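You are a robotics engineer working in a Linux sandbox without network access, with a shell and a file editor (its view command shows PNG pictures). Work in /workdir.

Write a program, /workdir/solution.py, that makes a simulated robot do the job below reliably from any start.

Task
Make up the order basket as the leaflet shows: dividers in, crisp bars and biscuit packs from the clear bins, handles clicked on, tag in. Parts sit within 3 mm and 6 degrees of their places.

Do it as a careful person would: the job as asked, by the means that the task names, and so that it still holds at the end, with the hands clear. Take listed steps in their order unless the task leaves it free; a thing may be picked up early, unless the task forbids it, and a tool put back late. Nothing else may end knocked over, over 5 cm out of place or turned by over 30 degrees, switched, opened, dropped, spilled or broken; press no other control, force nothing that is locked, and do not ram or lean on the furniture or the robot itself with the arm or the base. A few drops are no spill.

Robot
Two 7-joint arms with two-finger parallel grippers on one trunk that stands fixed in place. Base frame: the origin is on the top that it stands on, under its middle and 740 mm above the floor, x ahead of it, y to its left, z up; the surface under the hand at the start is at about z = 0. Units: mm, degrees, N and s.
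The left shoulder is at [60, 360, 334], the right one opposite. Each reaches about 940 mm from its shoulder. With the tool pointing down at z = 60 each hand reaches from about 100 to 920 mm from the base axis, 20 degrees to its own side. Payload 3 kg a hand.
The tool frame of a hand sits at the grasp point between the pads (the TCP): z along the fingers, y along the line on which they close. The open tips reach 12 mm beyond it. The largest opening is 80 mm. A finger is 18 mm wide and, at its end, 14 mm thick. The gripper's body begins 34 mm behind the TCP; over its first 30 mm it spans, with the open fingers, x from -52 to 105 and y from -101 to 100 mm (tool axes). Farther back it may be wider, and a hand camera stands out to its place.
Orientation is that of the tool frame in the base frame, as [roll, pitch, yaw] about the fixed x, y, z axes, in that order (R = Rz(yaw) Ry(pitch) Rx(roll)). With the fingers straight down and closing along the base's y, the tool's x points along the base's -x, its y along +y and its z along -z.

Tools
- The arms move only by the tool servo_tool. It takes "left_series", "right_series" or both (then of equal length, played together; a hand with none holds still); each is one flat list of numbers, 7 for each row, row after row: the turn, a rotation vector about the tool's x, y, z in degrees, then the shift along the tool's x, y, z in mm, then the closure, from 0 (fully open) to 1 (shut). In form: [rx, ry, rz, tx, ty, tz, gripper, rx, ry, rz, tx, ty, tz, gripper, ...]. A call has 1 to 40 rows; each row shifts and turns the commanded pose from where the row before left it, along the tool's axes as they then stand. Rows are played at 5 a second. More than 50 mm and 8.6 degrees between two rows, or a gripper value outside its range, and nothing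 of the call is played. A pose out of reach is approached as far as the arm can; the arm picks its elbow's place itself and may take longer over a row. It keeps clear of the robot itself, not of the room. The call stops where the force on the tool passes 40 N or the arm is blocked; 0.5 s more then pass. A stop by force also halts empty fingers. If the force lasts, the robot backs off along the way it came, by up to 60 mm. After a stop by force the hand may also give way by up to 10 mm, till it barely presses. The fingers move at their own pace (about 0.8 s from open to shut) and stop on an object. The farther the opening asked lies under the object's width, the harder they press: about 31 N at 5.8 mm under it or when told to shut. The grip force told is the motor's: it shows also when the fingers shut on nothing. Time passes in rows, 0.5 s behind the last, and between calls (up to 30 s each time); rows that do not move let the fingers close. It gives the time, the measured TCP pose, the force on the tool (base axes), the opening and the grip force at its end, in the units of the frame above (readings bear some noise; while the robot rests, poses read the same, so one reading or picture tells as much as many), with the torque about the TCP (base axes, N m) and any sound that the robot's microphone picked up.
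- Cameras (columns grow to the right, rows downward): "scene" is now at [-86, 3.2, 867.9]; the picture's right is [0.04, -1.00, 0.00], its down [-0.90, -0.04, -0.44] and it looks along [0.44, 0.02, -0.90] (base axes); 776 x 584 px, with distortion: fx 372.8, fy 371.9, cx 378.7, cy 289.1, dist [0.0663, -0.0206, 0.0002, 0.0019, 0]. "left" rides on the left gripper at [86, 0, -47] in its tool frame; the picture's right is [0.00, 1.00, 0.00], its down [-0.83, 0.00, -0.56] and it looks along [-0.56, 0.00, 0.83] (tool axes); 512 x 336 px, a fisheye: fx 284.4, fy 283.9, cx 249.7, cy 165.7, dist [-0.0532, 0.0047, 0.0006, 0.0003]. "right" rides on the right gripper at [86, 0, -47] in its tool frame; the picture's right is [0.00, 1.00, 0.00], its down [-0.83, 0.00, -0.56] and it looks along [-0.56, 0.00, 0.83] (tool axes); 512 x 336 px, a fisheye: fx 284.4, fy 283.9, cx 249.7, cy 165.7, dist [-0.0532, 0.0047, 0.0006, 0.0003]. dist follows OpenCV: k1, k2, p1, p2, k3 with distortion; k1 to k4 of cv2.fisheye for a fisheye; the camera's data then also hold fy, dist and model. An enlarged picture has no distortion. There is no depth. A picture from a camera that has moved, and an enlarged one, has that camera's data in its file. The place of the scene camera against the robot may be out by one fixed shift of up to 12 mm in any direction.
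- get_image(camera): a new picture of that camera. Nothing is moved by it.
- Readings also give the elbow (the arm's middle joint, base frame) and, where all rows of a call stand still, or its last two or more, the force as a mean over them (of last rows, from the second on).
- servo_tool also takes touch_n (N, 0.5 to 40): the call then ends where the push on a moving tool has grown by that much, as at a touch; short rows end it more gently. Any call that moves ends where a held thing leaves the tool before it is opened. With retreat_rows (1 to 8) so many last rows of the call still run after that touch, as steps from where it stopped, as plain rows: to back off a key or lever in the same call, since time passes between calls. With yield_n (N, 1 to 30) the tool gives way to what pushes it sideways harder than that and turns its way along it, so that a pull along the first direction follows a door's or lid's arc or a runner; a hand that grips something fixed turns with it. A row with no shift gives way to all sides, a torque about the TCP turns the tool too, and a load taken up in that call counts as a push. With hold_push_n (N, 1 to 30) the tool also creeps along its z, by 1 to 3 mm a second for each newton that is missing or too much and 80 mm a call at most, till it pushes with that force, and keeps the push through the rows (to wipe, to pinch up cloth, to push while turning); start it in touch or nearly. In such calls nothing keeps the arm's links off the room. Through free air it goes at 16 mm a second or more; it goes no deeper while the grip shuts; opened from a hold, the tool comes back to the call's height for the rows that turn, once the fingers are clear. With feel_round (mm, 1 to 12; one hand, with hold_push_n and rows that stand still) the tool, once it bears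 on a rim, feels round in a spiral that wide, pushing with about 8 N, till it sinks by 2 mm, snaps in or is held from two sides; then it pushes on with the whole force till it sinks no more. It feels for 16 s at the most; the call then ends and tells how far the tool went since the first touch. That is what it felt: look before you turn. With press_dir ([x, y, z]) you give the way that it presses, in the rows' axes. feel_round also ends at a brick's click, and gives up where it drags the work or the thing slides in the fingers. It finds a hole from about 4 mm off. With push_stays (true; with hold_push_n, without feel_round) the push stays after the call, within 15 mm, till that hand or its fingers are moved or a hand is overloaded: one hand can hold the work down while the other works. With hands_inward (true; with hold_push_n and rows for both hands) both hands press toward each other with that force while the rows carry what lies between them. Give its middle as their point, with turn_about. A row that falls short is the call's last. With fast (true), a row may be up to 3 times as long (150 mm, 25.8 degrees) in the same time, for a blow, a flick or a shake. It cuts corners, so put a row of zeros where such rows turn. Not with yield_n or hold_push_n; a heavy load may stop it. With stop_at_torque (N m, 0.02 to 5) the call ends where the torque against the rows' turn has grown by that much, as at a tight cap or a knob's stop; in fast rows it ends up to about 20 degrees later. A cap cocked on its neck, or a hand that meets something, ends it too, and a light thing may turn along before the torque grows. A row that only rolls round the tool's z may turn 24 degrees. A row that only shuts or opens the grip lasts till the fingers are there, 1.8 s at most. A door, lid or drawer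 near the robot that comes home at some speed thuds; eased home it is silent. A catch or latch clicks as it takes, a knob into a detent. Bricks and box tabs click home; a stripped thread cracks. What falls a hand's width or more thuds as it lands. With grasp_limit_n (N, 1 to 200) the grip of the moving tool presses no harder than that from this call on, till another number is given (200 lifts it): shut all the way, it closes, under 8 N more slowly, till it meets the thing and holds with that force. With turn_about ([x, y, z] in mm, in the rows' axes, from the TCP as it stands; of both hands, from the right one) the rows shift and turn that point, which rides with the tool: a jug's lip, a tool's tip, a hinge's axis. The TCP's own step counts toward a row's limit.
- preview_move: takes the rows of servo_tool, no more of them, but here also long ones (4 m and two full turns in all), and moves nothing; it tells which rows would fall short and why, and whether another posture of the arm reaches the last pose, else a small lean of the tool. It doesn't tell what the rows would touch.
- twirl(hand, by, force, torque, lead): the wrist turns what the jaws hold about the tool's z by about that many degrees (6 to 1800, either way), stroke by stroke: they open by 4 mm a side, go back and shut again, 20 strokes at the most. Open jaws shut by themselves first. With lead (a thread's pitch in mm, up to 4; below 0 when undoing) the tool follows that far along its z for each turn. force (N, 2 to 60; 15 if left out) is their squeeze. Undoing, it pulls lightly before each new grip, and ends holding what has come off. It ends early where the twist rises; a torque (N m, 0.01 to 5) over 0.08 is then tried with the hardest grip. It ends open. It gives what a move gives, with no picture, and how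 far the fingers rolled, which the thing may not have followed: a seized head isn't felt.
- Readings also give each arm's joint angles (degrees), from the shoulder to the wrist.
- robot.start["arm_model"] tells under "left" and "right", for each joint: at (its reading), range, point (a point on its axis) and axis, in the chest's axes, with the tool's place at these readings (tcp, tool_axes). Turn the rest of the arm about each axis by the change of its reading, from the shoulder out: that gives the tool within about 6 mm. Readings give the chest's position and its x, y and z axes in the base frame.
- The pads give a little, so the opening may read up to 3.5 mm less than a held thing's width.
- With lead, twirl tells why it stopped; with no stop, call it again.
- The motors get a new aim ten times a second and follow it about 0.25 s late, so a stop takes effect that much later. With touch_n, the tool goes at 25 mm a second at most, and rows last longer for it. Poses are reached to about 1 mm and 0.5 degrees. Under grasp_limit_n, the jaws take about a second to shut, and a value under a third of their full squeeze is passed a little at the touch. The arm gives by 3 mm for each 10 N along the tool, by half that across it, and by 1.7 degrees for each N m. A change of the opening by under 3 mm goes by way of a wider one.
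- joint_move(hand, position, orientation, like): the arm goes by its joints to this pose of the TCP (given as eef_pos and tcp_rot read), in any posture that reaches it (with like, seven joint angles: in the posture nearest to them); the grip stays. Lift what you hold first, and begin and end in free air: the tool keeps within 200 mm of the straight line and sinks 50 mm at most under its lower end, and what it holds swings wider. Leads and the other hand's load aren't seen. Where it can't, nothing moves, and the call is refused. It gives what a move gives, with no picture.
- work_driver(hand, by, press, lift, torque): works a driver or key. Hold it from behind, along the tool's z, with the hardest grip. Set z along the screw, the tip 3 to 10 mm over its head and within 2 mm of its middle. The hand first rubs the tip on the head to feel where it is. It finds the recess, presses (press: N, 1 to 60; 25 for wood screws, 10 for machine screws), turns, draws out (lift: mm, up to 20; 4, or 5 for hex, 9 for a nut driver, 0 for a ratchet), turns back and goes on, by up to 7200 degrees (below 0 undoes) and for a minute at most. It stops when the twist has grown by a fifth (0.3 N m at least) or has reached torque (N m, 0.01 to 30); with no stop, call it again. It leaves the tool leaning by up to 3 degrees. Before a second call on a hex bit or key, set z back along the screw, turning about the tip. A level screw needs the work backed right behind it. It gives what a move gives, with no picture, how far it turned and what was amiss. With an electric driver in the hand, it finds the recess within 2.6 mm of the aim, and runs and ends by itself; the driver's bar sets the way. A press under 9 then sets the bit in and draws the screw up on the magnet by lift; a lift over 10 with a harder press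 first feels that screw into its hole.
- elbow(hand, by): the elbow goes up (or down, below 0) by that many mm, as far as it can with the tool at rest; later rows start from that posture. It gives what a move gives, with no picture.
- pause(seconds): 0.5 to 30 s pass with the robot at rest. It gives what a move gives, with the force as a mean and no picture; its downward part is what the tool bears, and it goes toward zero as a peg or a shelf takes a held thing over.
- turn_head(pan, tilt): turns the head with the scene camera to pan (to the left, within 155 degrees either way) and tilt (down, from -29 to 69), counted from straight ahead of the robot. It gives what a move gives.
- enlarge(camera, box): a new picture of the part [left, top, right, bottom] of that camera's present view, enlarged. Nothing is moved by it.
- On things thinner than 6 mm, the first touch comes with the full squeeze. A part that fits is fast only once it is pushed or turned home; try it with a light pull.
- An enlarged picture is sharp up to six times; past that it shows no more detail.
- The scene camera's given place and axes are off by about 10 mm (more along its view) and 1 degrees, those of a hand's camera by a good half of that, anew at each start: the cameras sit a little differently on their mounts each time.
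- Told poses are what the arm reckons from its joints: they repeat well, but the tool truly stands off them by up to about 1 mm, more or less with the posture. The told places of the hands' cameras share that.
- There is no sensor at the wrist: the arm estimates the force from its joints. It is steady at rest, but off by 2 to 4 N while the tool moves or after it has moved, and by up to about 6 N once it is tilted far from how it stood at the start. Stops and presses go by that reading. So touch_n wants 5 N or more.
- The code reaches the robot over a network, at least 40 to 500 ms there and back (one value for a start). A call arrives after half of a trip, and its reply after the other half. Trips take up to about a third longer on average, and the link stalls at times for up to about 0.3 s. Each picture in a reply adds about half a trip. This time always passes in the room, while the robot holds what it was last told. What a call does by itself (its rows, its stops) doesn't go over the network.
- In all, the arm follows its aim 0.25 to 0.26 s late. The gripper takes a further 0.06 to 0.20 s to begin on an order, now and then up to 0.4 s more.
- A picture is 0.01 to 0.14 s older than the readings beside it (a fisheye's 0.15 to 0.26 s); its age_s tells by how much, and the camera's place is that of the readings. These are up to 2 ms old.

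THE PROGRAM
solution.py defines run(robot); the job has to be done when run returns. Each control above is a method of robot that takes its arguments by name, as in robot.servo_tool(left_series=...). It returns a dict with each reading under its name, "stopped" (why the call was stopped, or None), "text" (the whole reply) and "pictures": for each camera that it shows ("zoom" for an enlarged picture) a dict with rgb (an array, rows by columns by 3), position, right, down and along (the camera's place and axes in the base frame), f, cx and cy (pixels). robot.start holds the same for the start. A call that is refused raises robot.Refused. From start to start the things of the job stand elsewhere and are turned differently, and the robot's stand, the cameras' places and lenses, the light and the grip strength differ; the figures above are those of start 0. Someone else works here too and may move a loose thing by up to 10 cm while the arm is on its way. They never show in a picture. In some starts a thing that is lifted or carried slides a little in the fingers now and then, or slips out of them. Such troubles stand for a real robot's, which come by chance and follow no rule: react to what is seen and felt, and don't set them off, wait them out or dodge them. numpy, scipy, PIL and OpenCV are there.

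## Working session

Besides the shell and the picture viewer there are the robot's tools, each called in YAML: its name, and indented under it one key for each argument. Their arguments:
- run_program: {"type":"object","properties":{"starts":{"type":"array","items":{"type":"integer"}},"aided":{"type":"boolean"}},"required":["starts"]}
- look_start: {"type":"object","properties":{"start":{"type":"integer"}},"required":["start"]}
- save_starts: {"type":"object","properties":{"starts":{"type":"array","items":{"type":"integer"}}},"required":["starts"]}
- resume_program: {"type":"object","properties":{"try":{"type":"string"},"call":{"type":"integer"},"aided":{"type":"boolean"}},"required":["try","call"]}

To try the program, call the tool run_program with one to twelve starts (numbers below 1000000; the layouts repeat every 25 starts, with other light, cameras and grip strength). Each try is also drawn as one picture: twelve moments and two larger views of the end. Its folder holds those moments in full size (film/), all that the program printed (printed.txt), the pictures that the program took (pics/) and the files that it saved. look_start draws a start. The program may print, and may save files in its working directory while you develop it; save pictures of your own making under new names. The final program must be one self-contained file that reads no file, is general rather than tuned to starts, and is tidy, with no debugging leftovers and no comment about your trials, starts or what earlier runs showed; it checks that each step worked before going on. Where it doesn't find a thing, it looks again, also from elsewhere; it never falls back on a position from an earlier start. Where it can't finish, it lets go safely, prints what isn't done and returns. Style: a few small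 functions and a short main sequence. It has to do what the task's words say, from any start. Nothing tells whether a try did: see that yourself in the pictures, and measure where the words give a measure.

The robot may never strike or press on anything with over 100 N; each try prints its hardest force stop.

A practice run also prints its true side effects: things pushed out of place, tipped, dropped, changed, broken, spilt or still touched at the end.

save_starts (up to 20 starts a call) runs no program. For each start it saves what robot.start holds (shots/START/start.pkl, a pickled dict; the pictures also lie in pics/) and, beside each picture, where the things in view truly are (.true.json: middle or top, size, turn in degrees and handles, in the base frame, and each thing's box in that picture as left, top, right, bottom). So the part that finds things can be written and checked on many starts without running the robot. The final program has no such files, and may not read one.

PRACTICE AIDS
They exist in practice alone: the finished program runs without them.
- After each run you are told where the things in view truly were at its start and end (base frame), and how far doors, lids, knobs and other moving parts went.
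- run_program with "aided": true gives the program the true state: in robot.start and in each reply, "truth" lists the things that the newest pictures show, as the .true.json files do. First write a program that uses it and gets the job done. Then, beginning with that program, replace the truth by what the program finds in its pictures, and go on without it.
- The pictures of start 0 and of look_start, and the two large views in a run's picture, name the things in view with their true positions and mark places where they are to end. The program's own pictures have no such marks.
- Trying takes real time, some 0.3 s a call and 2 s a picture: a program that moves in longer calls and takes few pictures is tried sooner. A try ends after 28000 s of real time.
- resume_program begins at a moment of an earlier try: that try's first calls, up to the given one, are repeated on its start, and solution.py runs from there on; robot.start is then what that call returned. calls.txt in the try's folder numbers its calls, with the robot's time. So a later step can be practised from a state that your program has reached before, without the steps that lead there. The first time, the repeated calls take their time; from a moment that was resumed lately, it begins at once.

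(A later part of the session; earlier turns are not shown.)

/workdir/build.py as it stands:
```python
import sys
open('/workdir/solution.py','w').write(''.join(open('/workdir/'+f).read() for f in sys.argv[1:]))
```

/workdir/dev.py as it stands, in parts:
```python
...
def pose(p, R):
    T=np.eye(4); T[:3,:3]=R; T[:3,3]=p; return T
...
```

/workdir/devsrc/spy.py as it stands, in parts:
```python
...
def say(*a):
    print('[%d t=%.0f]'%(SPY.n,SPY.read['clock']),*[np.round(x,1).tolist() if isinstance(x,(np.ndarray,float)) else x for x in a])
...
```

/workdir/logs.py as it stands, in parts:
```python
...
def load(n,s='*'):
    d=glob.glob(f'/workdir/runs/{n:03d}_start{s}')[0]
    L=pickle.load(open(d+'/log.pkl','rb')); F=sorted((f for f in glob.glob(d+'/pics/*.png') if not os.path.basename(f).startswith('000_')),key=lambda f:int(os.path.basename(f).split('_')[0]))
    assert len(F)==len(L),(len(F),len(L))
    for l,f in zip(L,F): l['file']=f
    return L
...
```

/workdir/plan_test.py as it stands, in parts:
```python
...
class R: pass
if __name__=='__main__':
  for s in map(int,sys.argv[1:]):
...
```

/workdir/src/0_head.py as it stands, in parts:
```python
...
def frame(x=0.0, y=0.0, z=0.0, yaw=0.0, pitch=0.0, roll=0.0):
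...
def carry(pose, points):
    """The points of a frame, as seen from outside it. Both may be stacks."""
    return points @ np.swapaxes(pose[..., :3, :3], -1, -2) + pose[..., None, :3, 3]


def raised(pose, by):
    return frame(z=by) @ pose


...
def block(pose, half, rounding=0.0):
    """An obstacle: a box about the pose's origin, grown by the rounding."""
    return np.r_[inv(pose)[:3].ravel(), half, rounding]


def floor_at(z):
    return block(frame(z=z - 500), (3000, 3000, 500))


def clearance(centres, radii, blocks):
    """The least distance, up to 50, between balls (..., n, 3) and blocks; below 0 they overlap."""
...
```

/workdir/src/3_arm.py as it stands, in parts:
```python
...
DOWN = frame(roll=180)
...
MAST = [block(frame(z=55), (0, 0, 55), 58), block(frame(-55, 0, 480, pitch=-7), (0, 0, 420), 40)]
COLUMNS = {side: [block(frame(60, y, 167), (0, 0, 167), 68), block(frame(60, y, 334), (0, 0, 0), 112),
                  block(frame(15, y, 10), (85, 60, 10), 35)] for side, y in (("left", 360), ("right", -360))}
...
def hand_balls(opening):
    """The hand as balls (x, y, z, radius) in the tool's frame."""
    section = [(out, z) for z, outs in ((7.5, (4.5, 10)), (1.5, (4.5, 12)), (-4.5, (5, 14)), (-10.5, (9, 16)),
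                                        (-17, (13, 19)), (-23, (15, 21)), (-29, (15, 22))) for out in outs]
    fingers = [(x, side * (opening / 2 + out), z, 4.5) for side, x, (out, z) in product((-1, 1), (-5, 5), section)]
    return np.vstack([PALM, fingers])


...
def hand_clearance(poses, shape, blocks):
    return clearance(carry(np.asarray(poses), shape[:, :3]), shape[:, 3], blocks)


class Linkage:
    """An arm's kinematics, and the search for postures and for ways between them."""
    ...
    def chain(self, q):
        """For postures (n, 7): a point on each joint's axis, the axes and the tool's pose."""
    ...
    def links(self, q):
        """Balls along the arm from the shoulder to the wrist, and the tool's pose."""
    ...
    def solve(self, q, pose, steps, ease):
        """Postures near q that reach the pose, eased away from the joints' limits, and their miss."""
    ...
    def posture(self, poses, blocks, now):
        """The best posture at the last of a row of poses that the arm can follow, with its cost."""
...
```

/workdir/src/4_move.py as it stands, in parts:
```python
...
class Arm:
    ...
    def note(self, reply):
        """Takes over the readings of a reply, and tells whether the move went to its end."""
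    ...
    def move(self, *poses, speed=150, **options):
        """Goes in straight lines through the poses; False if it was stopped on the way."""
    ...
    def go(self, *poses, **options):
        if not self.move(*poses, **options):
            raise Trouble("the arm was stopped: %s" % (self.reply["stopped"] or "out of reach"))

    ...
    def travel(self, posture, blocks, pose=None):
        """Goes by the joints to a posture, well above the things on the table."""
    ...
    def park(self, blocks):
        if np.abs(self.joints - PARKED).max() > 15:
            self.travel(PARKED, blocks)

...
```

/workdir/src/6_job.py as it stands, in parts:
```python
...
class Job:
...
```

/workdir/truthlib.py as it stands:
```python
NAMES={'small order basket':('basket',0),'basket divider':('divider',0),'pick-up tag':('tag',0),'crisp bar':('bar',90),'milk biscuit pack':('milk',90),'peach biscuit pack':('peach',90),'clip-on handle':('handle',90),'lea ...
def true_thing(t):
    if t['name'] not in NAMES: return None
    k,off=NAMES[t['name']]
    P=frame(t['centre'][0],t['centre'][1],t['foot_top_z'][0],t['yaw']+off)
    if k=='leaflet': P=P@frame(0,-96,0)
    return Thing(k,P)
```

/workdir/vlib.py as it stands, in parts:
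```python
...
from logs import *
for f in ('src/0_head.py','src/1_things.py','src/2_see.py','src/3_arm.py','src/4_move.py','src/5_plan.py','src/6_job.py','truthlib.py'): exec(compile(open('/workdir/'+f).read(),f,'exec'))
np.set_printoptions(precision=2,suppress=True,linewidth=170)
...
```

```bash
cd /workdir && ls exp; grep -l preview exp/* ; grep -rh "preview" runs/*/printed.txt | head -3; grep -h "REFUSED" runs/*/trace.txt | cut -c1-330; cat logs.py; python3 -c "
from logs import *
L=load('021',113)
for e in L:
    if e['n'] in (251,280): print(e['n'],{k:v for k,v in e['read'].items() if k.startswith('right') })
"
```

```text
draws.py
probe.py
   REFUSED joint_move {'hand': '', 'position': [285.5, 343.1, 227.0], 'orientation': [-180.0, 0.0, -93.1], 'like': [73.8, 40.3, -2.2, 74.8, 1.6, 64.9, -15.6]} from [67.5, 6.1, 4.8, 116.4, -0.5, 57.6, -58.8] it found no way there; nothing moved
   REFUSED joint_move {'hand': '', 'position': [285.5, 343.1, 227.0], 'orientation': [180.0, 0.0, 86.9], 'like': [56.9, 42.4, 22.0, 74.2, -16.1, 66.4, -186.9]} from [63.7, 20.3, 12.7, 77.4, -6.1, 83.4, -125.0] it found no way there; nothing moved
   REFUSED joint_move {'hand': '', 'position': [281.4, 295.0, 227.0], 'orientation': [180.0, -15.0, 85.6], 'like': [42.3, 28.2, 31.2, 104.7, -16.5, 37.1, -185.0]} from [40.7, 14.1, 24.2, 105.1, -11.6, 46.8, -168.0] it found no way there; nothing moved
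   REFUSED joint_move {'hand': '', 'position': [286.6, 338.4, 227.0], 'orientation': [-180.0, 0.0, -108.8], 'like': [68.7, 39.4, 4.6, 76.3, -3.3, 64.3, 2.4]} from [34.2, 7.3, 18.1, 44.8, -6.8, 71.4, -10.3] it found no way there; nothing moved
   REFUSED joint_move {'hand': '', 'position': [272.5, 297.1, 227.0], 'orientation': [180.0, -15.0, 71.2], 'like': [66.2, 24.4, 6.4, 105.7, -4.8, 35.1, -176.0]} from [34.0, 7.4, 18.1, 44.4, -6.3, 71.6, -10.9] it found no way there; nothing moved
   REFUSED joint_move {'hand': '', 'position': [286.6, 338.4, 227.0], 'orientation': [180.0, 0.0, 71.2], 'like': [77.5, 39.7, -7.6, 76.1, 5.4, 64.6, -181.9]} from [34.5, 8.4, 18.3, 42.7, -7.0, 72.3, -10.8] it found no way there; nothing moved
   REFUSED joint_move {'hand': '', 'position': [315.8, 381.5, 228.0], 'orientation': [-180.0, 0.0, -177.3], 'like': [70.6, 53.9, 0.7, 50.9, -0.6, 75.2, 68.5]} from [34.2, 17.1, 24.1, 28.5, -13.0, 78.6, 44.0] it found no way there; nothing moved
   REFUSED joint_move {'hand': '', 'position': [302.0, -379.4, 230.0], 'orientation': [180.0, 0.0, 134.6], 'like': [71.7, 51.3, 0.3, 55.2, -0.2, 73.5, 26.5]} from [61.2, 20.3, 1.6, 92.6, 10.5, 69.0, 51.1] it found no way there; nothing moved
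   REFUSED joint_move {'hand': '', 'position': [297.2, 350.4, 227.0], 'orientation': [180.0, 0.0, -2.9], 'like': [56.8, 45.2, 22.3, 69.6, -16.8, 68.4, -97.8]} from [28.2, 13.5, 20.9, 62.9, -28.0, 49.9, -71.8] it found no way there; nothing moved
   REFUSED joint_move {'hand': '', 'position': [301.6, -380.0, 230.0], 'orientation': [180.0, 0.0, 135.2], 'like': [54.4, 56.1, 34.1, 53.9, -28.5, 76.9, 37.4]} from [31.1, 30.2, 32.3, 49.0, -21.8, 74.1, 24.1] it found no way there; nothing moved
   REFUSED joint_move {'hand': '', 'position': [301.6, -380.0, 230.0], 'orientation': [180.0, 0.0, -44.8], 'like': [55.1, 55.7, 32.5, 54.1, -27.2, 76.5, -143.1]} from [30.9, 29.9, 32.4, 49.1, -21.5, 74.0, 24.0] it found no way there; nothing moved
import glob,pickle,cv2,numpy as np,os
def load(n,s='*'):
    d=glob.glob(f'/workdir/runs/{n:03d}_start{s}')[0]
    L=pickle.load(open(d+'/log.pkl','rb')); F=sorted((f for f in glob.glob(d+'/pics/*.png') if not os.path.basename(f).startswith('000_')),key=lambda f:int(os.path.basename(f).split('_')[0]))
    assert len(F)==len(L),(len(F),len(L))
    for l,f in zip(L,F): l['file']=f
    return L
def pic(l):
    return dict(l['pic'],rgb=cv2.imread(l['file'])[:,:,::-1].copy())
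def sheet(ims,cols,out='/workdir/v/a.png',sc=1,names=None):
    h=max(i.shape[0] for i in ims); w=max(i.shape[1] for i in ims); o=[]
    for k,i in enumerate(ims):
        c=np.zeros((h,w,3),np.uint8); c[:i.shape[0],:i.shape[1]]=i if i.ndim==3 else i[...,None]
        if sc!=1: c=cv2.resize(c,None,fx=sc,fy=sc,interpolation=cv2.INTER_CUBIC if sc>1 else cv2.INTER_AREA)
        if names: cv2.putText(c,str(names[k]),(4,14),0,0.45,(255,255,0),1)
        o.append(c)
    while len(o)%cols: o.append(o[0]*0)
    cv2.imwrite(out,np.vstack([np.hstack(o[k:k+cols]) for k in range(0,len(o),cols)])[:,:,::-1])Traceback (most recent call last):
  File "<string>", line 3, in <module>
    L=load('021',113)
  File "/workdir/logs.py", line 3, in load
    d=glob.glob(f'/workdir/runs/{n:03d}_start{s}')[0]
                                ^^^^^^^
ValueError: Unknown format code 'd' for object of type 'str'
```

```bash
cd /workdir && cat exp/probe.py | head -40; python3 -c "
from logs import *
L=load(21,113)
for e in L:
    if e['n'] in (251,280): print(e['n'],{k:v for k,v in e['read'].items() if k.startswith('right') })
import glob
import numpy as np
rows=[]
for d in glob.glob('runs/*/log.pkl'):
    for e in pickle.load(open(d,'rb')):
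        for s,y in (('right',360),('left',-360)):
            p=e['read'].get(s+'_eef_pos')
            if p is not None and p[1]*np.sign(y)>200: rows.append((round(np.hypot(p[0]-60,p[1]-y)),s,p,d[5:16]))
rows.sort()
seen=set()
for r in rows:
    k=(r[0]//5,r[1])
    if k not in seen and len(seen)<25: seen.add(k); print(r)
"
```

```text
def run(robot):
    job=Job(robot); job.get_ready(); T=job.table
    for kind in ('bar','peach'):
        things=[t for t in T.loose if t.kind==kind and t.pose[0,3]<200]
        plan=plan_carry(job.arm_costs(),things,T.basket.pose@frame(z=100),T.obstacles)
        arm,(thing,hold,flip,*_)=plan.arm,plan.grasp
        say('plan',hold.grip[:3,3],hold.pitch,plan.grasp[2:])
        arm.grip(plan.way.opening); job.hover(arm,plan.way,thing); job.look_before_pick(arm,thing)
        P=upright(thing.pose,0)@frame(yaw=flip)
        arm.go(P@frame(z=60)@DOWN)
        def probe(x,tip,yaw=0,op=plan.way.opening):
            arm.grip(op); ok=arm.move(P@frame(x,0,tip+12,yaw)@DOWN,speed=40,touch_n=7); arm.grip(0,grasp_limit_n=12); o=arm.opening; arm.grip(op); return '%.1f%s'%(o,'' if ok else '!')
        H=28 if kind=='bar' else 30
        say(kind,'heights',[(t,probe(0,t)) for t in (8,14,18,20,22,24,25,26,27,28,29,30,31) if t<=H+1])
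        for tip in (22,18,8):
            say(kind,'tip',tip,[(x,probe(x,tip)) for x in ((40,46,50,53,56,59,62,65,68) if kind=='bar' else (20,24,28,31,34,37,40,43))])
        if kind!='bar':
            arm.go(P@frame(z=60)@DOWN); arm.grip(80); arm.go(P@frame(z=60,yaw=90)@DOWN)
            say('ends',[(t,probe(0,t,90,80)) for t in (27,24,21,18,15,12,8,4)])
        arm.go(raised(arm.aim,200)); arm.look()
251 {'right_eef_pos': [280.8, -233.5, 229.9], 'right_tcp_rot': [179.8, -14.9, -107.3], 'right_wrist_force': [0.2, 1.9, -0.2], 'right_ft_torque': [-0.06, 0.05, -0.06], 'right_opening': 47.0, 'right_finger_force': 10.9, 'right_joint angles': [96.1, -72.3, -60.3, 163.7, -54.4, 95.5, 9.0], 'right_elbow': [162.1, -639.1, 469.0]}
280 {'right_eef_pos': [281.3, -233.9, 232.4], 'right_tcp_rot': [179.9, -15.9, -106.5], 'right_wrist_force': [-0.6, 1.4, 0.3], 'right_ft_torque': [-0.07, -0.09, 0.16], 'right_opening': 47.0, 'right_finger_force': 10.2, 'right_joint angles': [92.9, -66.2, -57.1, 163.8, -51.0, 91.4, 5.2], 'right_elbow': [143.0, -626.8, 503.2]}
(244, 'left', [302.2, -328.5, 229.7], '021_start10')
(250, 'right', [309.4, 351.7, 225.5], '016_start7/')
(256, 'left', [298.0, -266.1, 221.5], '017_start2/')
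(263, 'left', [274.7, -207.6, 317.5], '017_start2/')
(265, 'left', [286.8, -222.5, 341.9], '016_start2/')
(270, 'left', [278.5, -200.6, 223.7], '016_start2/')
(276, 'left', [321.7, -273.8, 341.0], '021_start10')
(283, 'left', [297.2, -205.3, 227.4], '021_start10')
(285, 'left', [326.5, -260.4, 225.0], '017_start2/')
(288, 'right', [319.7, 235.4, 236.2], '021_start10')
(290, 'right', [324.9, 243.2, 226.8], '017_start9/')
(291, 'left', [337.8, -273.3, 155.0], '017_start9/')
(295, 'right', [338.6, 263.0, 225.7], '016_start7/')
(300, 'left', [350.3, -286.3, 261.7], '016_start2/')
(306, 'left', [324.1, -205.8, 341.5], '013_start9/')
(307, 'right', [339.6, 232.5, 262.0], '019_start10')
(310, 'left', [328.1, -204.7, 342.0], '016_start2/')
(316, 'left', [363.8, -273.3, 261.7], '021_start10')
(323, 'left', [364.1, -251.3, 119.9], '016_start9/')
(325, 'left', [366.3, -250.8, 226.6], '016_start9/')
(345, 'left', [381.4, -233.7, 205.0], '017_start2/')
(352, 'left', [403.9, -286.4, 261.9], '016_start9/')
(372, 'left', [426.5, -296.1, 261.9], '016_start2/')
(392, 'right', [430.3, 231.0, 105.0], '019_start10')
```

```bash
cd /workdir && cat > exp/body.py <<'EOF'

def run(robot):
    import pickle
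    job=Job(robot); R,L=job.arms; data=[]
    for arm in job.arms:
        up = raised(arm.pose, max(350 - arm.pose[2, 3], 0)); arm.go(up, frame(min(550 - up[0, 3], 0)) @ up)
    rng=np.random.default_rng(SEED if 'SEED' in globals() else int(abs(robot.start['left_eef_pos'][0])))
    walls=[block(frame(1200),(500,3000,3000))]
    def use(arm):
        other=R if arm is L else L
        other.park(walls+arm.blocks()); return walls+other.blocks()
    def text(arm): return ' '.join(str(v)[:160] for k,v in arm.reply.items() if 'reach' in k or k=='stopped' and v)
    def pose_at(c,bear,d,z,yaw,pitch): return frame(*c,0,bear)@frame(d,0,z,yaw)@DOWN@frame(pitch=pitch)
    def trial(what,arm,c,bear,z,yaw,pitch,far,near,joint):
        blocks=use(arm)
        P=lambda d,z=z: pose_at(c,bear,d,z,yaw,pitch)
        if hand_clearance(P(far),hand_balls(80),[floor_at(0)])<15: return
        f=arm.linkage.posture([P(far-60),P(far-30),P(far),P(far,(z+250)/2),P(far,250)],walls,arm.joints)
        if not f: return
        try:
            arm.travel(f[0],blocks,P(far,250)); arm.go(P(far))
        except Trouble as t: say('skip',t); arm.move(raised(arm.pose,max(1,250-arm.pose[2,3]))); return
        if joint:
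            for d in range(far-12,near,-12):
                q,miss=arm.linkage.solve(arm.joints[None],P(d),12,0.1)
                if miss[0]>1.5: break
                try: arm.note(robot.r.joint_move(hand=arm.side,position=P(d)[:3,3].tolist(),orientation=Rotation.from_matrix(P(d)[:3,:3]).as_euler('xyz',degrees=True).tolist(),like=q[0].tolist())); arm.aim=P(d)
                except robot.Refused as e:
                    data.append(dict(what=what+'J',side=arm.side,q=q[0],ok=arm.joints,d=d,bear=bear,z=z,yaw=yaw,pitch=pitch,text=str(e),other=(R if arm is L else L).joints)); break
        ok=arm.move(P(near),speed=60)
        data.append(dict(what=what,side=arm.side,q=arm.joints,pose=arm.pose,d=norm(arm.pose[:2,3]-c),bear=bear,z=z,yaw=yaw,pitch=pitch,text=text(arm),other=(R if arm is L else L).joints))
        arm.aim=arm.pose; arm.move(P(far)); arm.move(P(far,250))
        pickle.dump(data,open('body.pkl','wb'))
    for i in range(26): trial('other',R,(60,360),rng.uniform(-70,10),rng.choice([160,230,230,330]),rng.uniform(-180,180),rng.choice([0,0,15,30,-15]),340,130,True)
    for i in range(50): trial('own',L,(60,360),rng.uniform(-30,90),rng.choice([60,80,150,230]),rng.uniform(-180,180),rng.choice([0,0,15,30,-15]),360,100,i%4==0)
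    for i in range(16): trial('mast',L,(0,0),rng.uniform(0,60),rng.choice([160,230,300]),rng.uniform(-180,180),rng.choice([0,0,15,30,-15]),300,60,i%2==0)
EOF
python3 build.py src/[0-9]_*.py truthlib.py exp/body.py devsrc/spy.py
```

```text
(no output)
```

run_program:
  starts: [13,38]
  aided: true

```text
start 13: the program ran to its end; ended at 1359 s after 796 calls; force stops 0; side effects: ps block tipped; ps post0 tipped; ps post1 tipped; ps block was pushed out of place; picture: runs/022_start13/film.png
truly, at the start (base frame, mm): small order basket middle [269.0, -394.0, 39.0], turned -107.0 degrees; basket divider middle [471.0, -264.0, 46.0], turned -87.0 degrees; basket divider middle [486.0, -534.0, 46.0], turned -87.0 degrees; pick-up tag middle [479.0, -399.0, 34.0], turned -87.0 degrees; crisp bar middle [320.0, 47.0, 18.0], turned -87.0 degrees; crisp bar middle [321.0, -10.0, 18.0], turned -90.0 degrees; crisp bar middle [115.0, -52.0, 14.0], turned -30.0 degrees; crisp bar middle [323.0, -124.0, 18.0], turned -91.0 degrees; milk biscuit pack middle [326.0, -662.0, 19.0], turned -128.0 degrees; milk biscuit pack middle [538.0, -751.0, 15.0], turned 136.0 degrees; peach biscuit pack middle [338.0, -854.0, 15.0], turned 60.0 degrees; clip-on handle middle [521.0, -25.0, 53.0], turned 7.0 degrees; clip-on handle middle [451.0, -727.0, 53.0], turned 1.0 degrees; left handle holder middle [521.0, -25.0, 10.0], turned -83.0 degrees; leaflet middle [646.0, -461.0, 133.0], turned -92.0 degrees; divider holder middle [479.0, -399.0, 10.0], turned -87.0 degrees
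truly, at the end (base frame, mm): small order basket middle [269.0, -394.0, 39.0], turned -107.0 degrees; basket divider middle [471.0, -264.0, 46.0], turned -87.0 degrees; basket divider middle [486.0, -534.0, 46.0], turned -87.0 degrees; pick-up tag middle [479.0, -399.0, 34.0], turned -87.0 degrees; crisp bar middle [320.0, 47.0, 18.0], turned -87.0 degrees; crisp bar middle [321.0, -10.0, 18.0], turned -90.0 degrees; crisp bar middle [115.0, -52.0, 14.0], turned -30.0 degrees; crisp bar middle [323.0, -124.0, 18.0], turned -91.0 degrees; milk biscuit pack middle [326.0, -662.0, 19.0], turned -128.0 degrees; milk biscuit pack middle [538.0, -751.0, 15.0], turned 136.0 degrees; peach biscuit pack middle [338.0, -854.0, 15.0], turned 60.0 degrees; peach biscuit pack middle [74.0, -619.0, 15.0], turned -21.0 degrees; clip-on handle middle [521.0, -25.0, 53.0], turned 7.0 degrees; clip-on handle middle [451.0, -727.0, 53.0], turned 1.0 degrees; post holder middle [272.0, 178.0, 31.0], turned -124.0 degrees; grooved post middle [325.0, 105.0, 44.0], turned 59.0 degrees

start 38: the program ran to its end; ended at 1297 s after 897 calls; force stops 1, the hardest at 40 N; side effects: none; picture: runs/022_start38/film.png
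truly, at the start (base frame, mm): small order basket middle [269.0, -394.0, 39.0], turned -107.0 degrees; basket divider middle [471.0, -264.0, 46.0], turned -87.0 degrees; basket divider middle [486.0, -534.0, 46.0], turned -87.0 degrees; pick-up tag middle [479.0, -399.0, 34.0], turned -87.0 degrees; crisp bar middle [320.0, 47.0, 18.0], turned -87.0 degrees; crisp bar middle [321.0, -10.0, 18.0], turned -90.0 degrees; crisp bar middle [115.0, -52.0, 14.0], turned -30.0 degrees; crisp bar middle [323.0, -124.0, 18.0], turned -91.0 degrees; milk biscuit pack middle [326.0, -662.0, 19.0], turned -128.0 degrees; milk biscuit pack middle [538.0, -751.0, 15.0], turned 136.0 degrees; peach biscuit pack middle [338.0, -854.0, 15.0], turned 60.0 degrees; clip-on handle middle [521.0, -25.0, 53.0], turned 7.0 degrees; clip-on handle middle [451.0, -727.0, 53.0], turned 1.0 degrees; leaflet middle [646.0, -461.0, 133.0], turned -92.0 degrees; divider holder middle [479.0, -399.0, 10.0], turned -87.0 degrees; right handle holder middle [451.0, -727.0, 10.0], turned -89.0 degrees
truly, at the end (base frame, mm): small order basket middle [269.0, -394.0, 39.0], turned -107.0 degrees; basket divider middle [471.0, -264.0, 46.0], turned -87.0 degrees; basket divider middle [486.0, -534.0, 46.0], turned -87.0 degrees; pick-up tag middle [479.0, -399.0, 34.0], turned -87.0 degrees; crisp bar middle [320.0, 47.0, 18.0], turned -87.0 degrees; crisp bar middle [321.0, -10.0, 18.0], turned -90.0 degrees; crisp bar middle [115.0, -52.0, 14.0], turned -30.0 degrees; crisp bar middle [323.0, -124.0, 18.0], turned -91.0 degrees; milk biscuit pack middle [326.0, -662.0, 19.0], turned -128.0 degrees; milk biscuit pack middle [538.0, -751.0, 15.0], turned 136.0 degrees; peach biscuit pack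 middle [338.0, -854.0, 15.0], turned 60.0 degrees; peach biscuit pack middle [74.0, -619.0, 15.0], turned -21.0 degrees; clip-on handle middle [521.0, -25.0, 53.0], turned 7.0 degrees; clip-on handle middle [451.0, -727.0, 53.0], turned 1.0 degrees; grooved post middle [252.0, 236.0, 100.0], turned -69.0 degrees; grooved post middle [277.0, 170.0, 100.0], turned 111.0 degrees
```

```bash
cd /workdir && cat > t19.py <<'EOF'
import pickle,numpy as np,re,collections
exec(open('src/0_head.py').read()+open('src/1_things.py').read()+open('src/2_see.py').read()+open('src/3_arm.py').read())
st=pickle.load(open('shots/13/start.pkl','rb'))
LK={s:Linkage(st,s) for s in('left','right')}
D=sum((pickle.load(open(f'runs/022_start{s}/body.pkl','rb')) for s in (13,38)),[])
if __name__=='__main__':
  print(collections.Counter((d['what'],re.sub(r'[\d.]+','',d['text'])[:90]) for d in D))
  for w in ('otherJ','other','ownJ','mastJ','mast'):
    print(w)
    for d in [d for d in D if d['what']==w][:26]:
        lk=LK[d['side']]; c,t=lk.links(d['q'][None])
        B=COLUMNS['left'] if 'mast' not in w else MAST
        print('  d%.0f b%.0f z%.0f y%.0f p%.0f'%(d['d'],d['bear'],d['z'],d['yaw'],d['pitch']),'hand %.0f'%min(50,hand_clearance(t,hand_balls(80),B)[0]),'wrist %.0f'%clearance(c[:,5:],lk.LINK_RADII[5:],B)[0],re.sub(r'.*: (the )?','',d['text'])[:30])
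EOF
python3 t19.py
```

```text
Counter({('own', 'row  (row : joint  at its end ( is at the shoulder); short by  mm and  degrees)'): 43, ('own', "row  (row : the arm would meet the robot's body; short by  mm and  degrees)"): 38, ('other', 'row  (row : the arm would meet the other arm; short by  mm and  degrees)'): 35, ('otherJ', 'it found no way there; nothing moved'): 33, ('ownJ', 'it found no way there; nothing moved'): 10, ('own', 'row  (row : joint ,  at its end ( is at the shoulder); short by  mm and  degrees)'): 7, ('mast', ''): 5, ('mast', "row  (row : the arm would meet the robot's body; short by  mm and  degrees)"): 4, ('mastJ', 'it found no way there; nothing moved'): 3, ('own', "stopped in row  (left hand): the arm was blocked (arm near the robot's body); the commande"): 2, ('other', ''): 1})
otherJ
  d148 b-29 z330 y179 p30 hand 10 wrist 50 it found no way there; nothing
  d184 b-67 z230 y74 p0 hand -24 wrist 39 it found no way there; nothing
  d208 b-6 z160 y-53 p-15 hand 50 wrist 50 it found no way there; nothing
  d172 b-65 z330 y131 p0 hand -4 wrist 50 it found no way there; nothing
  d136 b-60 z160 y15 p0 hand -24 wrist -32 it found no way there; nothing
  d208 b1 z330 y32 p15 hand 40 wrist 50 it found no way there; nothing
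  d232 b-10 z230 y87 p15 hand 19 wrist 50 it found no way there; nothing
  d184 b-35 z330 y-36 p0 hand 26 wrist 50 it found no way there; nothing
  d160 b-68 z230 y-133 p15 hand -7 wrist 50 it found no way there; nothing
  d208 b-28 z230 y123 p0 hand 15 wrist 50 it found no way there; nothing
  d184 b-31 z160 y107 p0 hand -13 wrist 15 it found no way there; nothing
  d244 b-30 z160 y153 p0 hand 50 wrist 50 it found no way there; nothing
  d220 b-17 z330 y-59 p0 hand 27 wrist 50 it found no way there; nothing
  d220 b-29 z230 y163 p0 hand 10 wrist 50 it found no way there; nothing
  d160 b-60 z230 y168 p30 hand -16 wrist 50 it found no way there; nothing
  d148 b-45 z330 y-2 p-15 hand 11 wrist 50 it found no way there; nothing
  d172 b-64 z230 y-123 p15 hand 1 wrist 50 it found no way there; nothing
  d196 b-47 z230 y-69 p15 hand -20 wrist 35 it found no way there; nothing
  d160 b-36 z330 y14 p-15 hand 20 wrist 50 it found no way there; nothing
  d172 b-44 z330 y-50 p0 hand -5 wrist 50 it found no way there; nothing
  d184 b-41 z330 y30 p0 hand 28 wrist 50 it found no way there; nothing
  d172 b-20 z230 y21 p-15 hand 27 wrist 50 it found no way there; nothing
  d208 b-20 z330 y40 p0 hand 40 wrist 50 it found no way there; nothing
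  d244 b-6 z230 y165 p0 hand 32 wrist 50 it found no way there; nothing
  d172 b-67 z230 y-75 p0 hand -36 wrist 28 it found no way there; nothing
  d172 b-41 z230 y-59 p0 hand -22 wrist 28 it found no way there; nothing
other
  d159 b-29 z330 y179 p30 hand 17 wrist 50 arm would meet the other arm; 
  d185 b-47 z330 y174 p15 hand 11 wrist 50 arm would meet the other arm; 
  d189 b-67 z230 y74 p0 hand -19 wrist 43 arm would meet the other arm; 
  d163 b-6 z160 y-53 p-15 hand 18 wrist 28 arm would meet the other arm; 
  d184 b-65 z330 y131 p0 hand 7 wrist 50 arm would meet the other arm; 
  d147 b-60 z160 y15 p0 hand -14 wrist -23 arm would meet the other arm; 
  d214 b1 z330 y32 p15 hand 45 wrist 50 arm would meet the other arm; 
  d243 b-10 z230 y87 p15 hand 31 wrist 50 arm would meet the other arm; 
  d190 b-35 z330 y-36 p0 hand 31 wrist 50 arm would meet the other arm; 
  d168 b-68 z230 y-133 p15 hand -0 wrist 50 arm would meet the other arm; 
  d217 b-28 z230 y123 p0 hand 25 wrist 50 arm would meet the other arm; 
  d186 b-31 z160 y107 p0 hand -10 wrist 18 arm would meet the other arm; 
  d198 b-30 z160 y153 p0 hand 35 wrist 30 arm would meet the other arm; 
  d224 b-17 z330 y-59 p0 hand 29 wrist 50 arm would meet the other arm; 
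  d231 b-29 z230 y163 p0 hand 21 wrist 50 arm would meet the other arm; 
  d167 b-60 z230 y168 p30 hand -8 wrist 50 arm would meet the other arm; 
  d159 b-45 z330 y-2 p-15 hand 20 wrist 50 arm would meet the other arm; 
  d183 b-64 z230 y-123 p15 hand 10 wrist 50 arm would meet the other arm; 
  d215 b-47 z230 y-69 p15 hand -1 wrist 50 arm would meet the other arm; 
  d172 b-36 z330 y14 p-15 hand 30 wrist 50 arm would meet the other arm; 
  d180 b-44 z330 y-50 p0 hand 2 wrist 50 arm would meet the other arm; 
  d196 b-41 z330 y30 p0 hand 40 wrist 50 arm would meet the other arm; 
  d178 b-20 z230 y21 p-15 hand 32 wrist 50 arm would meet the other arm; 
  d146 b-52 z330 y168 p30 hand 10 wrist 50 arm would meet the other arm; 
  d210 b-20 z330 y40 p0 hand 43 wrist 50 arm would meet the other arm; 
  d249 b-6 z230 y165 p0 hand 36 wrist 50 arm would meet the other arm; 
ownJ
  d324 b-25 z150 y73 p0 hand 50 wrist 50 it found no way there; nothing
  d252 b-25 z150 y-39 p30 hand 39 wrist 6 it found no way there; nothing
  d252 b-8 z230 y9 p0 hand 50 wrist 18 it found no way there; nothing
  d216 b68 z150 y18 p-15 hand 50 wrist 9 it found no way there; nothing
  d312 b78 z60 y-34 p0 hand 50 wrist 50 it found no way there; nothing
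  d228 b66 z230 y-90 p15 hand 17 wrist 10 it found no way there; nothing
  d324 b85 z150 y74 p15 hand 50 wrist 50 it found no way there; nothing
  d300 b62 z150 y-39 p30 hand 50 wrist 22 it found no way there; nothing
  d204 b-26 z230 y105 p15 hand 7 wrist 4 it found no way there; nothing
  d168 b4 z230 y-111 p30 hand -5 wrist 10 it found no way there; nothing
mastJ
  d108 b4 z230 y69 p15 hand -3 wrist 12 it found no way there; nothing
  d96 b18 z230 y98 p-15 hand -19 wrist 27 it found no way there; nothing
  d84 b27 z300 y51 p0 hand 3 wrist 12 it found no way there; nothing
mast
  d87 b4 z230 y69 p15 hand -23 wrist 9 arm would meet the robot's bod
  d62 b12 z160 y-26 p15 hand -30 wrist -48 
  d60 b15 z300 y-4 p0 hand 6 wrist 17 
  d60 b37 z300 y-142 p0 hand -7 wrist 11 
  d97 b18 z230 y98 p-15 hand -18 wrist 26 arm would meet the robot's bod
  d60 b27 z300 y51 p0 hand -15 wrist 15 
  d64 b31 z300 y-96 p-15 hand -34 wrist 29 arm would meet the robot's bod
  d95 b30 z230 y82 p0 hand -18 wrist 22 arm would meet the robot's bod
  d60 b45 z300 y-89 p-15 hand -18 wrist 37 
```

```bash
cd /workdir && cat > t20.py <<'EOF'
from t19 import *
np.set_printoptions(suppress=True,precision=1,linewidth=200)
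print(LK['left'].points,LK['left'].axes,LK['left'].low,LK['left'].high)
def seg(a,b,r,n=6): return [(*(a+(b-a)*t),r) for t in np.linspace(0,1,n)]
def body(side,q):
    p,a,t=LK[side].chain(q[None]); p,a,t=p[0],a[0],t[0]
    sh=np.array([60,360 if side=='left' else -360,334.])
    return dict(shoulder=seg(sh-70*a[1],sh+70*a[1],60),column=seg(sh-[0,0,300],sh,60,12),upper=seg(sh,sh+a[2]*250*np.sign(a[2]@(p[3]-sh)),60,9))
def hand(side,q,sg):
    p,a,t=LK[side].chain(q[None]); p,a,t=p[0],a[0],t[0]
    H=hand_balls(80); fl=t[:3,3]-207*t[:3,2]
    return dict(hand=np.c_[carry(t,H[:,:3]),H[:,3]],w7=seg(fl-45*t[:3,2],fl+60*t[:3,2],45),w6=seg(p[4]-20*sg*a[5],p[4]+82*sg*a[5],50),w6b=seg(p[4],fl,50),fore=seg(p[3],p[4],50,12))
def dist(A,B):
    A,B=np.array(A),np.array(B); return (norm(A[:,None,:3]-B[None,:,:3],axis=2)-A[:,None,3]-B[None,:,3]).min()
for w in ('other','own'):
    print(w)
    for d in D:
        if d['what']==w and ('would meet' in d['text'] or 'blocked' in d['text']):
            B=body('left',d['other'] if w=='other' else d['q']); out=[]
            for sg in (1,-1):
                Hn=hand(d['side'],d['q'],sg)
                ds=sorted((dist(a,b),i,j) for i,a in Hn.items() for j,b in B.items() if (i,j)!=('fore','upper'))
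                out.append('%.0f %s-%s'%ds[0]+' %.0f %s-%s'%ds[1])
            print('  d%.0f z%.0f'%(d['d'],d['z']),'q4 %.0f q6 %.0f'%(d['q'][3],d['q'][5]),out[0],'|',out[1] if out[1]!=out[0] else '')
EOF
python3 t20.py
```

```text
[[  60.   360.   334.1]
 [  60.   360.   334.1]
 [ 155.7  276.5  623.5]
 [ 209.1  223.   590.4]
 [ 483.7  -48.4  518.2]
 [ 483.7  -48.4  518.2]
 [ 545.9 -110.6  411.2]] [[ 0.   0.  -1. ]
 [ 0.7  0.8  0. ]
 [-0.3  0.3 -0.9]
 [ 0.7  0.7 -0. ]
 [-0.7  0.7  0.4]
 [ 0.7  0.7  0. ]
 [-0.  -0.   1. ]] [-164.  -99. -164.    6. -164.  -33. -209.] [164.  99. 164. 174. 164. 179. 119.]
other
  d159 z330 q4 100 q6 60 24 hand-shoulder 33 hand-upper | 
  d185 z330 q4 116 q6 51 31 hand-shoulder 37 hand-upper | 
  d189 z230 q4 125 q6 48 6 hand-shoulder 31 hand-column | 
  d163 z160 q4 94 q6 39 14 hand-shoulder 17 w7-shoulder | 
  d184 z330 q4 116 q6 62 29 hand-shoulder 53 hand-upper | 
  d147 z160 q4 117 q6 42 12 hand-shoulder 14 w6b-shoulder | 
  d214 z330 q4 76 q6 62 23 w6-upper 30 hand-shoulder | 30 hand-shoulder 58 w7-upper
  d243 z230 q4 98 q6 39 15 hand-shoulder 71 w6-shoulder | 15 hand-shoulder 76 w7-shoulder
  d190 z330 q4 100 q6 66 31 hand-shoulder 74 hand-upper | 
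  d168 z230 q4 124 q6 45 13 hand-shoulder 51 hand-column | 
  d217 z230 q4 101 q6 60 31 hand-shoulder 56 w7-shoulder | 
  d186 z160 q4 105 q6 48 5 hand-shoulder 22 w6b-shoulder | 
  d198 z160 q4 105 q6 49 23 w6-shoulder 30 hand-shoulder | 30 hand-shoulder 31 w6b-shoulder
  d224 z330 q4 83 q6 71 27 hand-shoulder 58 w6-upper | 27 hand-shoulder 76 hand-upper
  d231 z230 q4 104 q6 54 10 hand-shoulder 69 hand-column | 
  d167 z230 q4 134 q6 16 14 hand-shoulder 44 hand-column | 
  d159 z330 q4 112 q6 53 31 hand-shoulder 60 hand-upper | 
  d183 z230 q4 122 q6 51 10 hand-shoulder 51 hand-column | 
  d215 z230 q4 104 q6 70 12 hand-shoulder 47 w7-shoulder | 
  d172 z330 q4 101 q6 63 27 hand-shoulder 72 hand-upper | 
  d180 z330 q4 105 q6 64 31 hand-shoulder 48 hand-upper | 
  d196 z330 q4 105 q6 64 31 hand-shoulder 85 hand-upper | 
  d178 z230 q4 89 q6 65 19 hand-shoulder 44 w7-shoulder | 
  d146 z330 q4 124 q6 33 24 hand-upper 35 hand-shoulder | 
  d210 z330 q4 87 q6 70 30 hand-shoulder 59 w6-upper | 30 hand-shoulder 89 hand-upper
  d249 z230 q4 75 q6 65 23 hand-shoulder 34 w6-shoulder | 23 hand-shoulder 78 w7-shoulder
  d174 z230 q4 122 q6 48 14 hand-shoulder 16 hand-column | 
  d176 z230 q4 110 q6 52 7 hand-shoulder 26 w7-shoulder | 
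  d223 z230 q4 111 q6 57 34 hand-shoulder 37 w7-shoulder | 
  d196 z330 q4 120 q6 61 23 hand-shoulder 37 hand-upper | 
  d249 z330 q4 77 q6 73 31 hand-shoulder 65 w6-upper | 31 hand-shoulder 83 hand-upper
  d168 z230 q4 125 q6 11 17 hand-shoulder 22 hand-column | 
  d183 z230 q4 134 q6 27 17 hand-shoulder 63 hand-column | 
  d239 z330 q4 87 q6 54 31 hand-shoulder 53 w6-upper | 31 hand-shoulder 82 hand-upper
  d245 z230 q4 85 q6 92 22 hand-shoulder 69 w6-shoulder | 22 hand-shoulder 77 w7-shoulder
own
  d285 z150 q4 172 q6 44 20 fore-shoulder 44 w6-shoulder | 20 fore-shoulder 23 w6-shoulder
  d227 z60 q4 168 q6 2 20 w7-shoulder 36 w6b-shoulder | 
  d199 z230 q4 174 q6 102 27 hand-shoulder 31 fore-shoulder | 
  d240 z80 q4 167 q6 -1 20 w7-shoulder 33 w6b-shoulder | 
  d188 z150 q4 174 q6 86 12 fore-shoulder 35 w6-shoulder | 12 fore-shoulder 13 w6-shoulder
  d149 z150 q4 174 q6 109 -5 w6-shoulder 3 fore-shoulder | 3 fore-shoulder 15 hand-shoulder
  d254 z150 q4 172 q6 -3 4 w7-shoulder 16 w6b-shoulder | 
  d250 z230 q4 174 q6 73 24 fore-shoulder 38 w6-shoulder | 24 fore-shoulder 50 w6-shoulder
  d263 z150 q4 166 q6 -12 14 w7-shoulder 17 w6b-shoulder | 
  d288 z60 q4 173 q6 4 44 fore-shoulder 65 w6-shoulder | 36 w6-shoulder 44 fore-shoulder
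  d220 z150 q4 174 q6 78 17 fore-shoulder 40 w6-shoulder | 15 w6-shoulder 17 fore-shoulder
  d287 z230 q4 174 q6 73 22 fore-shoulder 43 w6-shoulder | 14 w6-shoulder 22 fore-shoulder
  d306 z60 q4 174 q6 -28 15 fore-shoulder 41 w6-shoulder | 15 fore-shoulder 28 w6-column
  d289 z150 q4 172 q6 50 27 fore-shoulder 49 w6-shoulder | 18 w6-shoulder 27 fore-shoulder
  d254 z150 q4 173 q6 67 26 fore-shoulder 47 w6-shoulder | 18 w6-shoulder 26 fore-shoulder
  d251 z60 q4 172 q6 22 18 w7-shoulder 34 w7-column | 
  d265 z230 q4 170 q6 87 34 fore-shoulder 57 w6-shoulder | 28 w6-shoulder 34 fore-shoulder
  d219 z150 q4 174 q6 70 7 fore-shoulder 31 w6-shoulder | 7 fore-shoulder 10 w6-shoulder
  d289 z60 q4 173 q6 4 48 fore-shoulder 68 w6-shoulder | 37 w6-shoulder 48 fore-shoulder
  d306 z60 q4 174 q6 -28 17 fore-shoulder 44 w6-shoulder | 17 fore-shoulder 27 w6-column
  d235 z230 q4 173 q6 100 21 w6-shoulder 25 fore-shoulder | 25 fore-shoulder 27 hand-shoulder
  d288 z60 q4 173 q6 4 49 fore-shoulder 70 w6-shoulder | 41 w6-shoulder 49 fore-shoulder
  d290 z60 q4 173 q6 4 50 fore-shoulder 71 w6-shoulder | 40 w6-shoulder 50 fore-shoulder
  d250 z80 q4 169 q6 4 57 fore-shoulder 77 w6-shoulder | 29 w6-shoulder 57 fore-shoulder
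  d289 z60 q4 173 q6 5 47 fore-shoulder 67 w6-shoulder | 34 w6-shoulder 47 fore-shoulder
  d150 z150 q4 174 q6 100 0 w6-shoulder 4 fore-shoulder | 4 fore-shoulder 24 hand-column
  d275 z150 q4 174 q6 47 13 fore-shoulder 36 w6-shoulder | 13 fore-shoulder 14 w6-shoulder
  d177 z230 q4 174 q6 102 2 hand-shoulder 17 fore-shoulder | 
  d289 z60 q4 173 q6 4 46 fore-shoulder 66 w6-shoulder | 34 w6-shoulder 46 fore-shoulder
  d289 z150 q4 172 q6 48 27 fore-shoulder 48 w6-shoulder | 18 w6-shoulder 27 fore-shoulder
  d265 z150 q4 173 q6 -2 0 w6-shoulder 10 fore-shoulder | 10 fore-shoulder 12 w7-shoulder
  d312 z150 q4 168 q6 -29 64 fore-shoulder 83 w6-shoulder | 32 w6-shoulder 50 w6-column
  d249 z150 q4 173 q6 65 18 fore-shoulder 41 w6-shoulder | 15 w6-shoulder 18 fore-shoulder
  d231 z80 q4 174 q6 34 5 fore-shoulder 32 w6-shoulder | 5 fore-shoulder 22 w6-shoulder
  d288 z60 q4 173 q6 4 46 fore-shoulder 67 w6-shoulder | 38 w6-shoulder 46 fore-shoulder
  d209 z230 q4 174 q6 109 20 fore-shoulder 23 hand-shoulder | 20 w6-shoulder 20 fore-shoulder
  d276 z150 q4 174 q6 47 14 fore-shoulder 37 w6-shoulder | 14 fore-shoulder 14 w6-shoulder
  d287 z60 q4 173 q6 4 44 fore-shoulder 65 w6-shoulder | 33 w6-shoulder 44 fore-shoulder
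  d174 z230 q4 174 q6 109 16 hand-shoulder 28 fore-shoulder | 
  d234 z80 q4 172 q6 3 1 w6-shoulder 11 fore-shoulder | 11 fore-shoulder 15 w7-shoulder
```

```bash
cd /workdir && cat > t21.py <<'EOF'
import io,contextlib
with contextlib.redirect_stdout(io.StringIO()):
    from t20 import *
def show(side,q):
    B=body(side,q); out=[]
    for sg in (1,-1):
        Hn=hand(side,q,sg); ds=sorted((dist(a,b),i,j) for i,a in Hn.items() for j,b in B.items() if (i,j)!=('fore','upper')); out.append('%.0f %s-%s'%ds[0])
    return out
for d in D:
    if d['what']=='ownJ': print(d['d'],d['q'],d['ok'][3],show(d['side'],d['q']))
q=np.array([[96.1,-72.3,-60.3,163.7,-54.4,95.5,9.0]]); lk=LK['right']; P=lk.chain(q)[2][0]
for k in range(0,200,25):
    q,m=lk.solve(q,P@frame(z=k),9,0); print(k,q[0],show('right',q[0]))
EOF
python3 t21.py; sed -n 250,256p runs/021_start113/calls.txt | cut -c1-260
```

```text
324 [-87.7  61.9  98.6 163.1 -73.2  65.6 -58.6] 161.1 ['56 fore-shoulder', '32 w6-shoulder']
252 [ 75.1 -34.6 -58.  168.  143.6 -12.3 -12.8] 165.9 ['6 w7-shoulder', '6 w7-shoulder']
252 [-117.3   86.2  118.8  171.4  -61.    90.3 -124.3] 169.7 ['26 fore-shoulder', '21 w6-shoulder']
216 [ -16.   -72.6  -77.4  173.   -62.    81.5 -120.2] 172.5 ['8 fore-shoulder', '-0 w6-shoulder']
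312 [   8.8  -33.8 -107.4  162.4  -80.    32.6 -159.7] 160.6 ['62 fore-shoulder', '32 w6-shoulder']
228 [  46.3   91.8 -122.5  172.8   65.2  108.8   29.4] 171.8 ['15 w6-shoulder', '17 hand-shoulder']
324 [-13.5 -52.8 -76.  164.5 -78.6  67.7 -46.3] 162.4 ['51 fore-shoulder', '25 w6-shoulder']
300 [ -59.4   -1.2  -39.   170.7  -93.3  -28.2 -159.1] 168.5 ['51 fore-shoulder', '19 w6-shoulder']
204 [ 92.3 -94.  -55.9 174.  -60.3 111.7 -14.8] 173.2 ['18 fore-shoulder', '18 w6-shoulder']
168 [-81.4 -85.7  54.2 173.   52.8 119.8  -2.4] 173.5 ['9 hand-shoulder', '9 hand-shoulder']
0 [ 96.1 -72.3 -60.3 163.7 -54.4  95.5   9. ] ['62 hand-shoulder', '62 hand-shoulder']
25 [ 94.5 -72.1 -64.2 166.1 -58.4  93.2   8.9] ['44 w6-shoulder', '49 fore-shoulder']
50 [ 93.1 -71.4 -68.6 168.2 -62.9  90.7   8.8] ['26 w6-shoulder', '36 fore-shoulder']
75 [ 92.1 -70.3 -73.5 169.9 -67.8  88.1   8.8] ['10 w6-shoulder', '25 fore-shoulder']
100 [ 91.6 -68.8 -78.9 171.1 -73.   85.4   9. ] ['-4 w6-shoulder', '17 fore-shoulder']
125 [ 91.8 -67.  -84.9 171.8 -78.7  82.6   9.5] ['-13 w6-shoulder', '12 fore-shoulder']
150 [ 92.8 -65.1 -91.3 171.9 -84.5  79.8  10.3] ['-17 w6-shoulder', '11 fore-shoulder']
175 [ 94.6 -63.6 -98.2 171.5 -90.4  77.2  11.3] ['-15 w6-shoulder', '14 fore-shoulder']
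250 480.5 s joint_move
251 480.5 s get_image
252 483.0 s servo_tool
253 483.7 s servo_tool
254 484.5 s servo_tool
255 485.4 s servo_tool
256 486.2 s servo_tool
```

```bash
cd /workdir && cat > t22.py <<'EOF'
import json,glob,numpy as np
JOB=('basket','crisp','biscuit','handle','tag','leaflet','divider','bin')
for s in range(25):
    T={}
    for f in glob.glob(f'shots/{s}/pics/*.true.json')+glob.glob(f'shots/{s+25}/pics/*.true.json'):
        J=json.load(open(f))
        for t in (J if isinstance(J,list) else J['things']): T[(t.get('name') or t.get('what'),tuple(np.round(t.get('centre',[0,0,0]))))]=t
    if s==0: print(list(T.values())[0])
    lf=[k[1] for k in T if 'leaflet' in k[0]]; y0=lf[0][1] if lf else np.nan
    parts=[k[1] for k in T if 'crisp bar' in k[0] and 'bin' not in k[0]]
    print(s,'leaf',y0,'maxbar',max((p[1],p[0]) for p in parts) if parts else '',[(k[0][:10],int(k[1][0]),int(k[1][1]-y0),int(t['size'][2])) for k,t in T.items() if not any(j in k[0] for j in JOB) and abs(k[1][1]-y0)<800 and t['size'][2]>35])
EOF
python3 t22.py | sed 's/np.float64//g' | cut -c1-260
```

```text
{'name': 'small order basket', 'centre': [317.0, 69.0, 39.0], 'size': [372.0, 177.0, 78.0], 'yaw': -89.0, 'tilt': 0, 'foot_top_z': [0.0, 78.0], 'box': [-47, -120, 152, 88]}
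0 leaf 51.0 maxbar ((496.0), (334.0)) []
1 leaf 38.0 maxbar ((625.0), (395.0)) []
2 leaf -195.0 maxbar ((167.0), (269.0)) []
3 leaf -389.0 maxbar ((47.0), (322.0)) []
4 leaf -42.0 maxbar ((425.0), (331.0)) []
5 leaf -96.0 maxbar ((339.0), (313.0)) []
6 leaf nan maxbar ((624.0), (324.0)) []
7 leaf -55.0 maxbar ((407.0), (344.0)) []
8 leaf -195.0 maxbar ((308.0), (386.0)) []
9 leaf -230.0 maxbar ((243.0), (326.0)) []
10 leaf 101.0 maxbar ((620.0), (376.0)) []
11 leaf -284.0 maxbar ((144.0), (207.0)) []
12 leaf -110.0 maxbar ((352.0), (325.0)) []
13 leaf -461.0 maxbar ((47.0), (320.0)) []
14 leaf -209.0 maxbar ((217.0), (262.0)) []
15 leaf nan maxbar ((-39.0), (372.0)) []
16 leaf -345.0 maxbar ((152.0), (350.0)) []
17 leaf nan maxbar ((76.0), (305.0)) []
18 leaf -395.0 maxbar ((68.0), (326.0)) []
19 leaf nan maxbar ((-128.0), (185.0)) []
20 leaf -95.0 maxbar ((400.0), (405.0)) []
21 leaf nan maxbar ((-40.0), (167.0)) []
22 leaf 105.0 maxbar ((642.0), (372.0)) []
23 leaf -288.0 maxbar ((139.0), (318.0)) []
24 leaf 105.0 maxbar ((544.0), (292.0)) []
```

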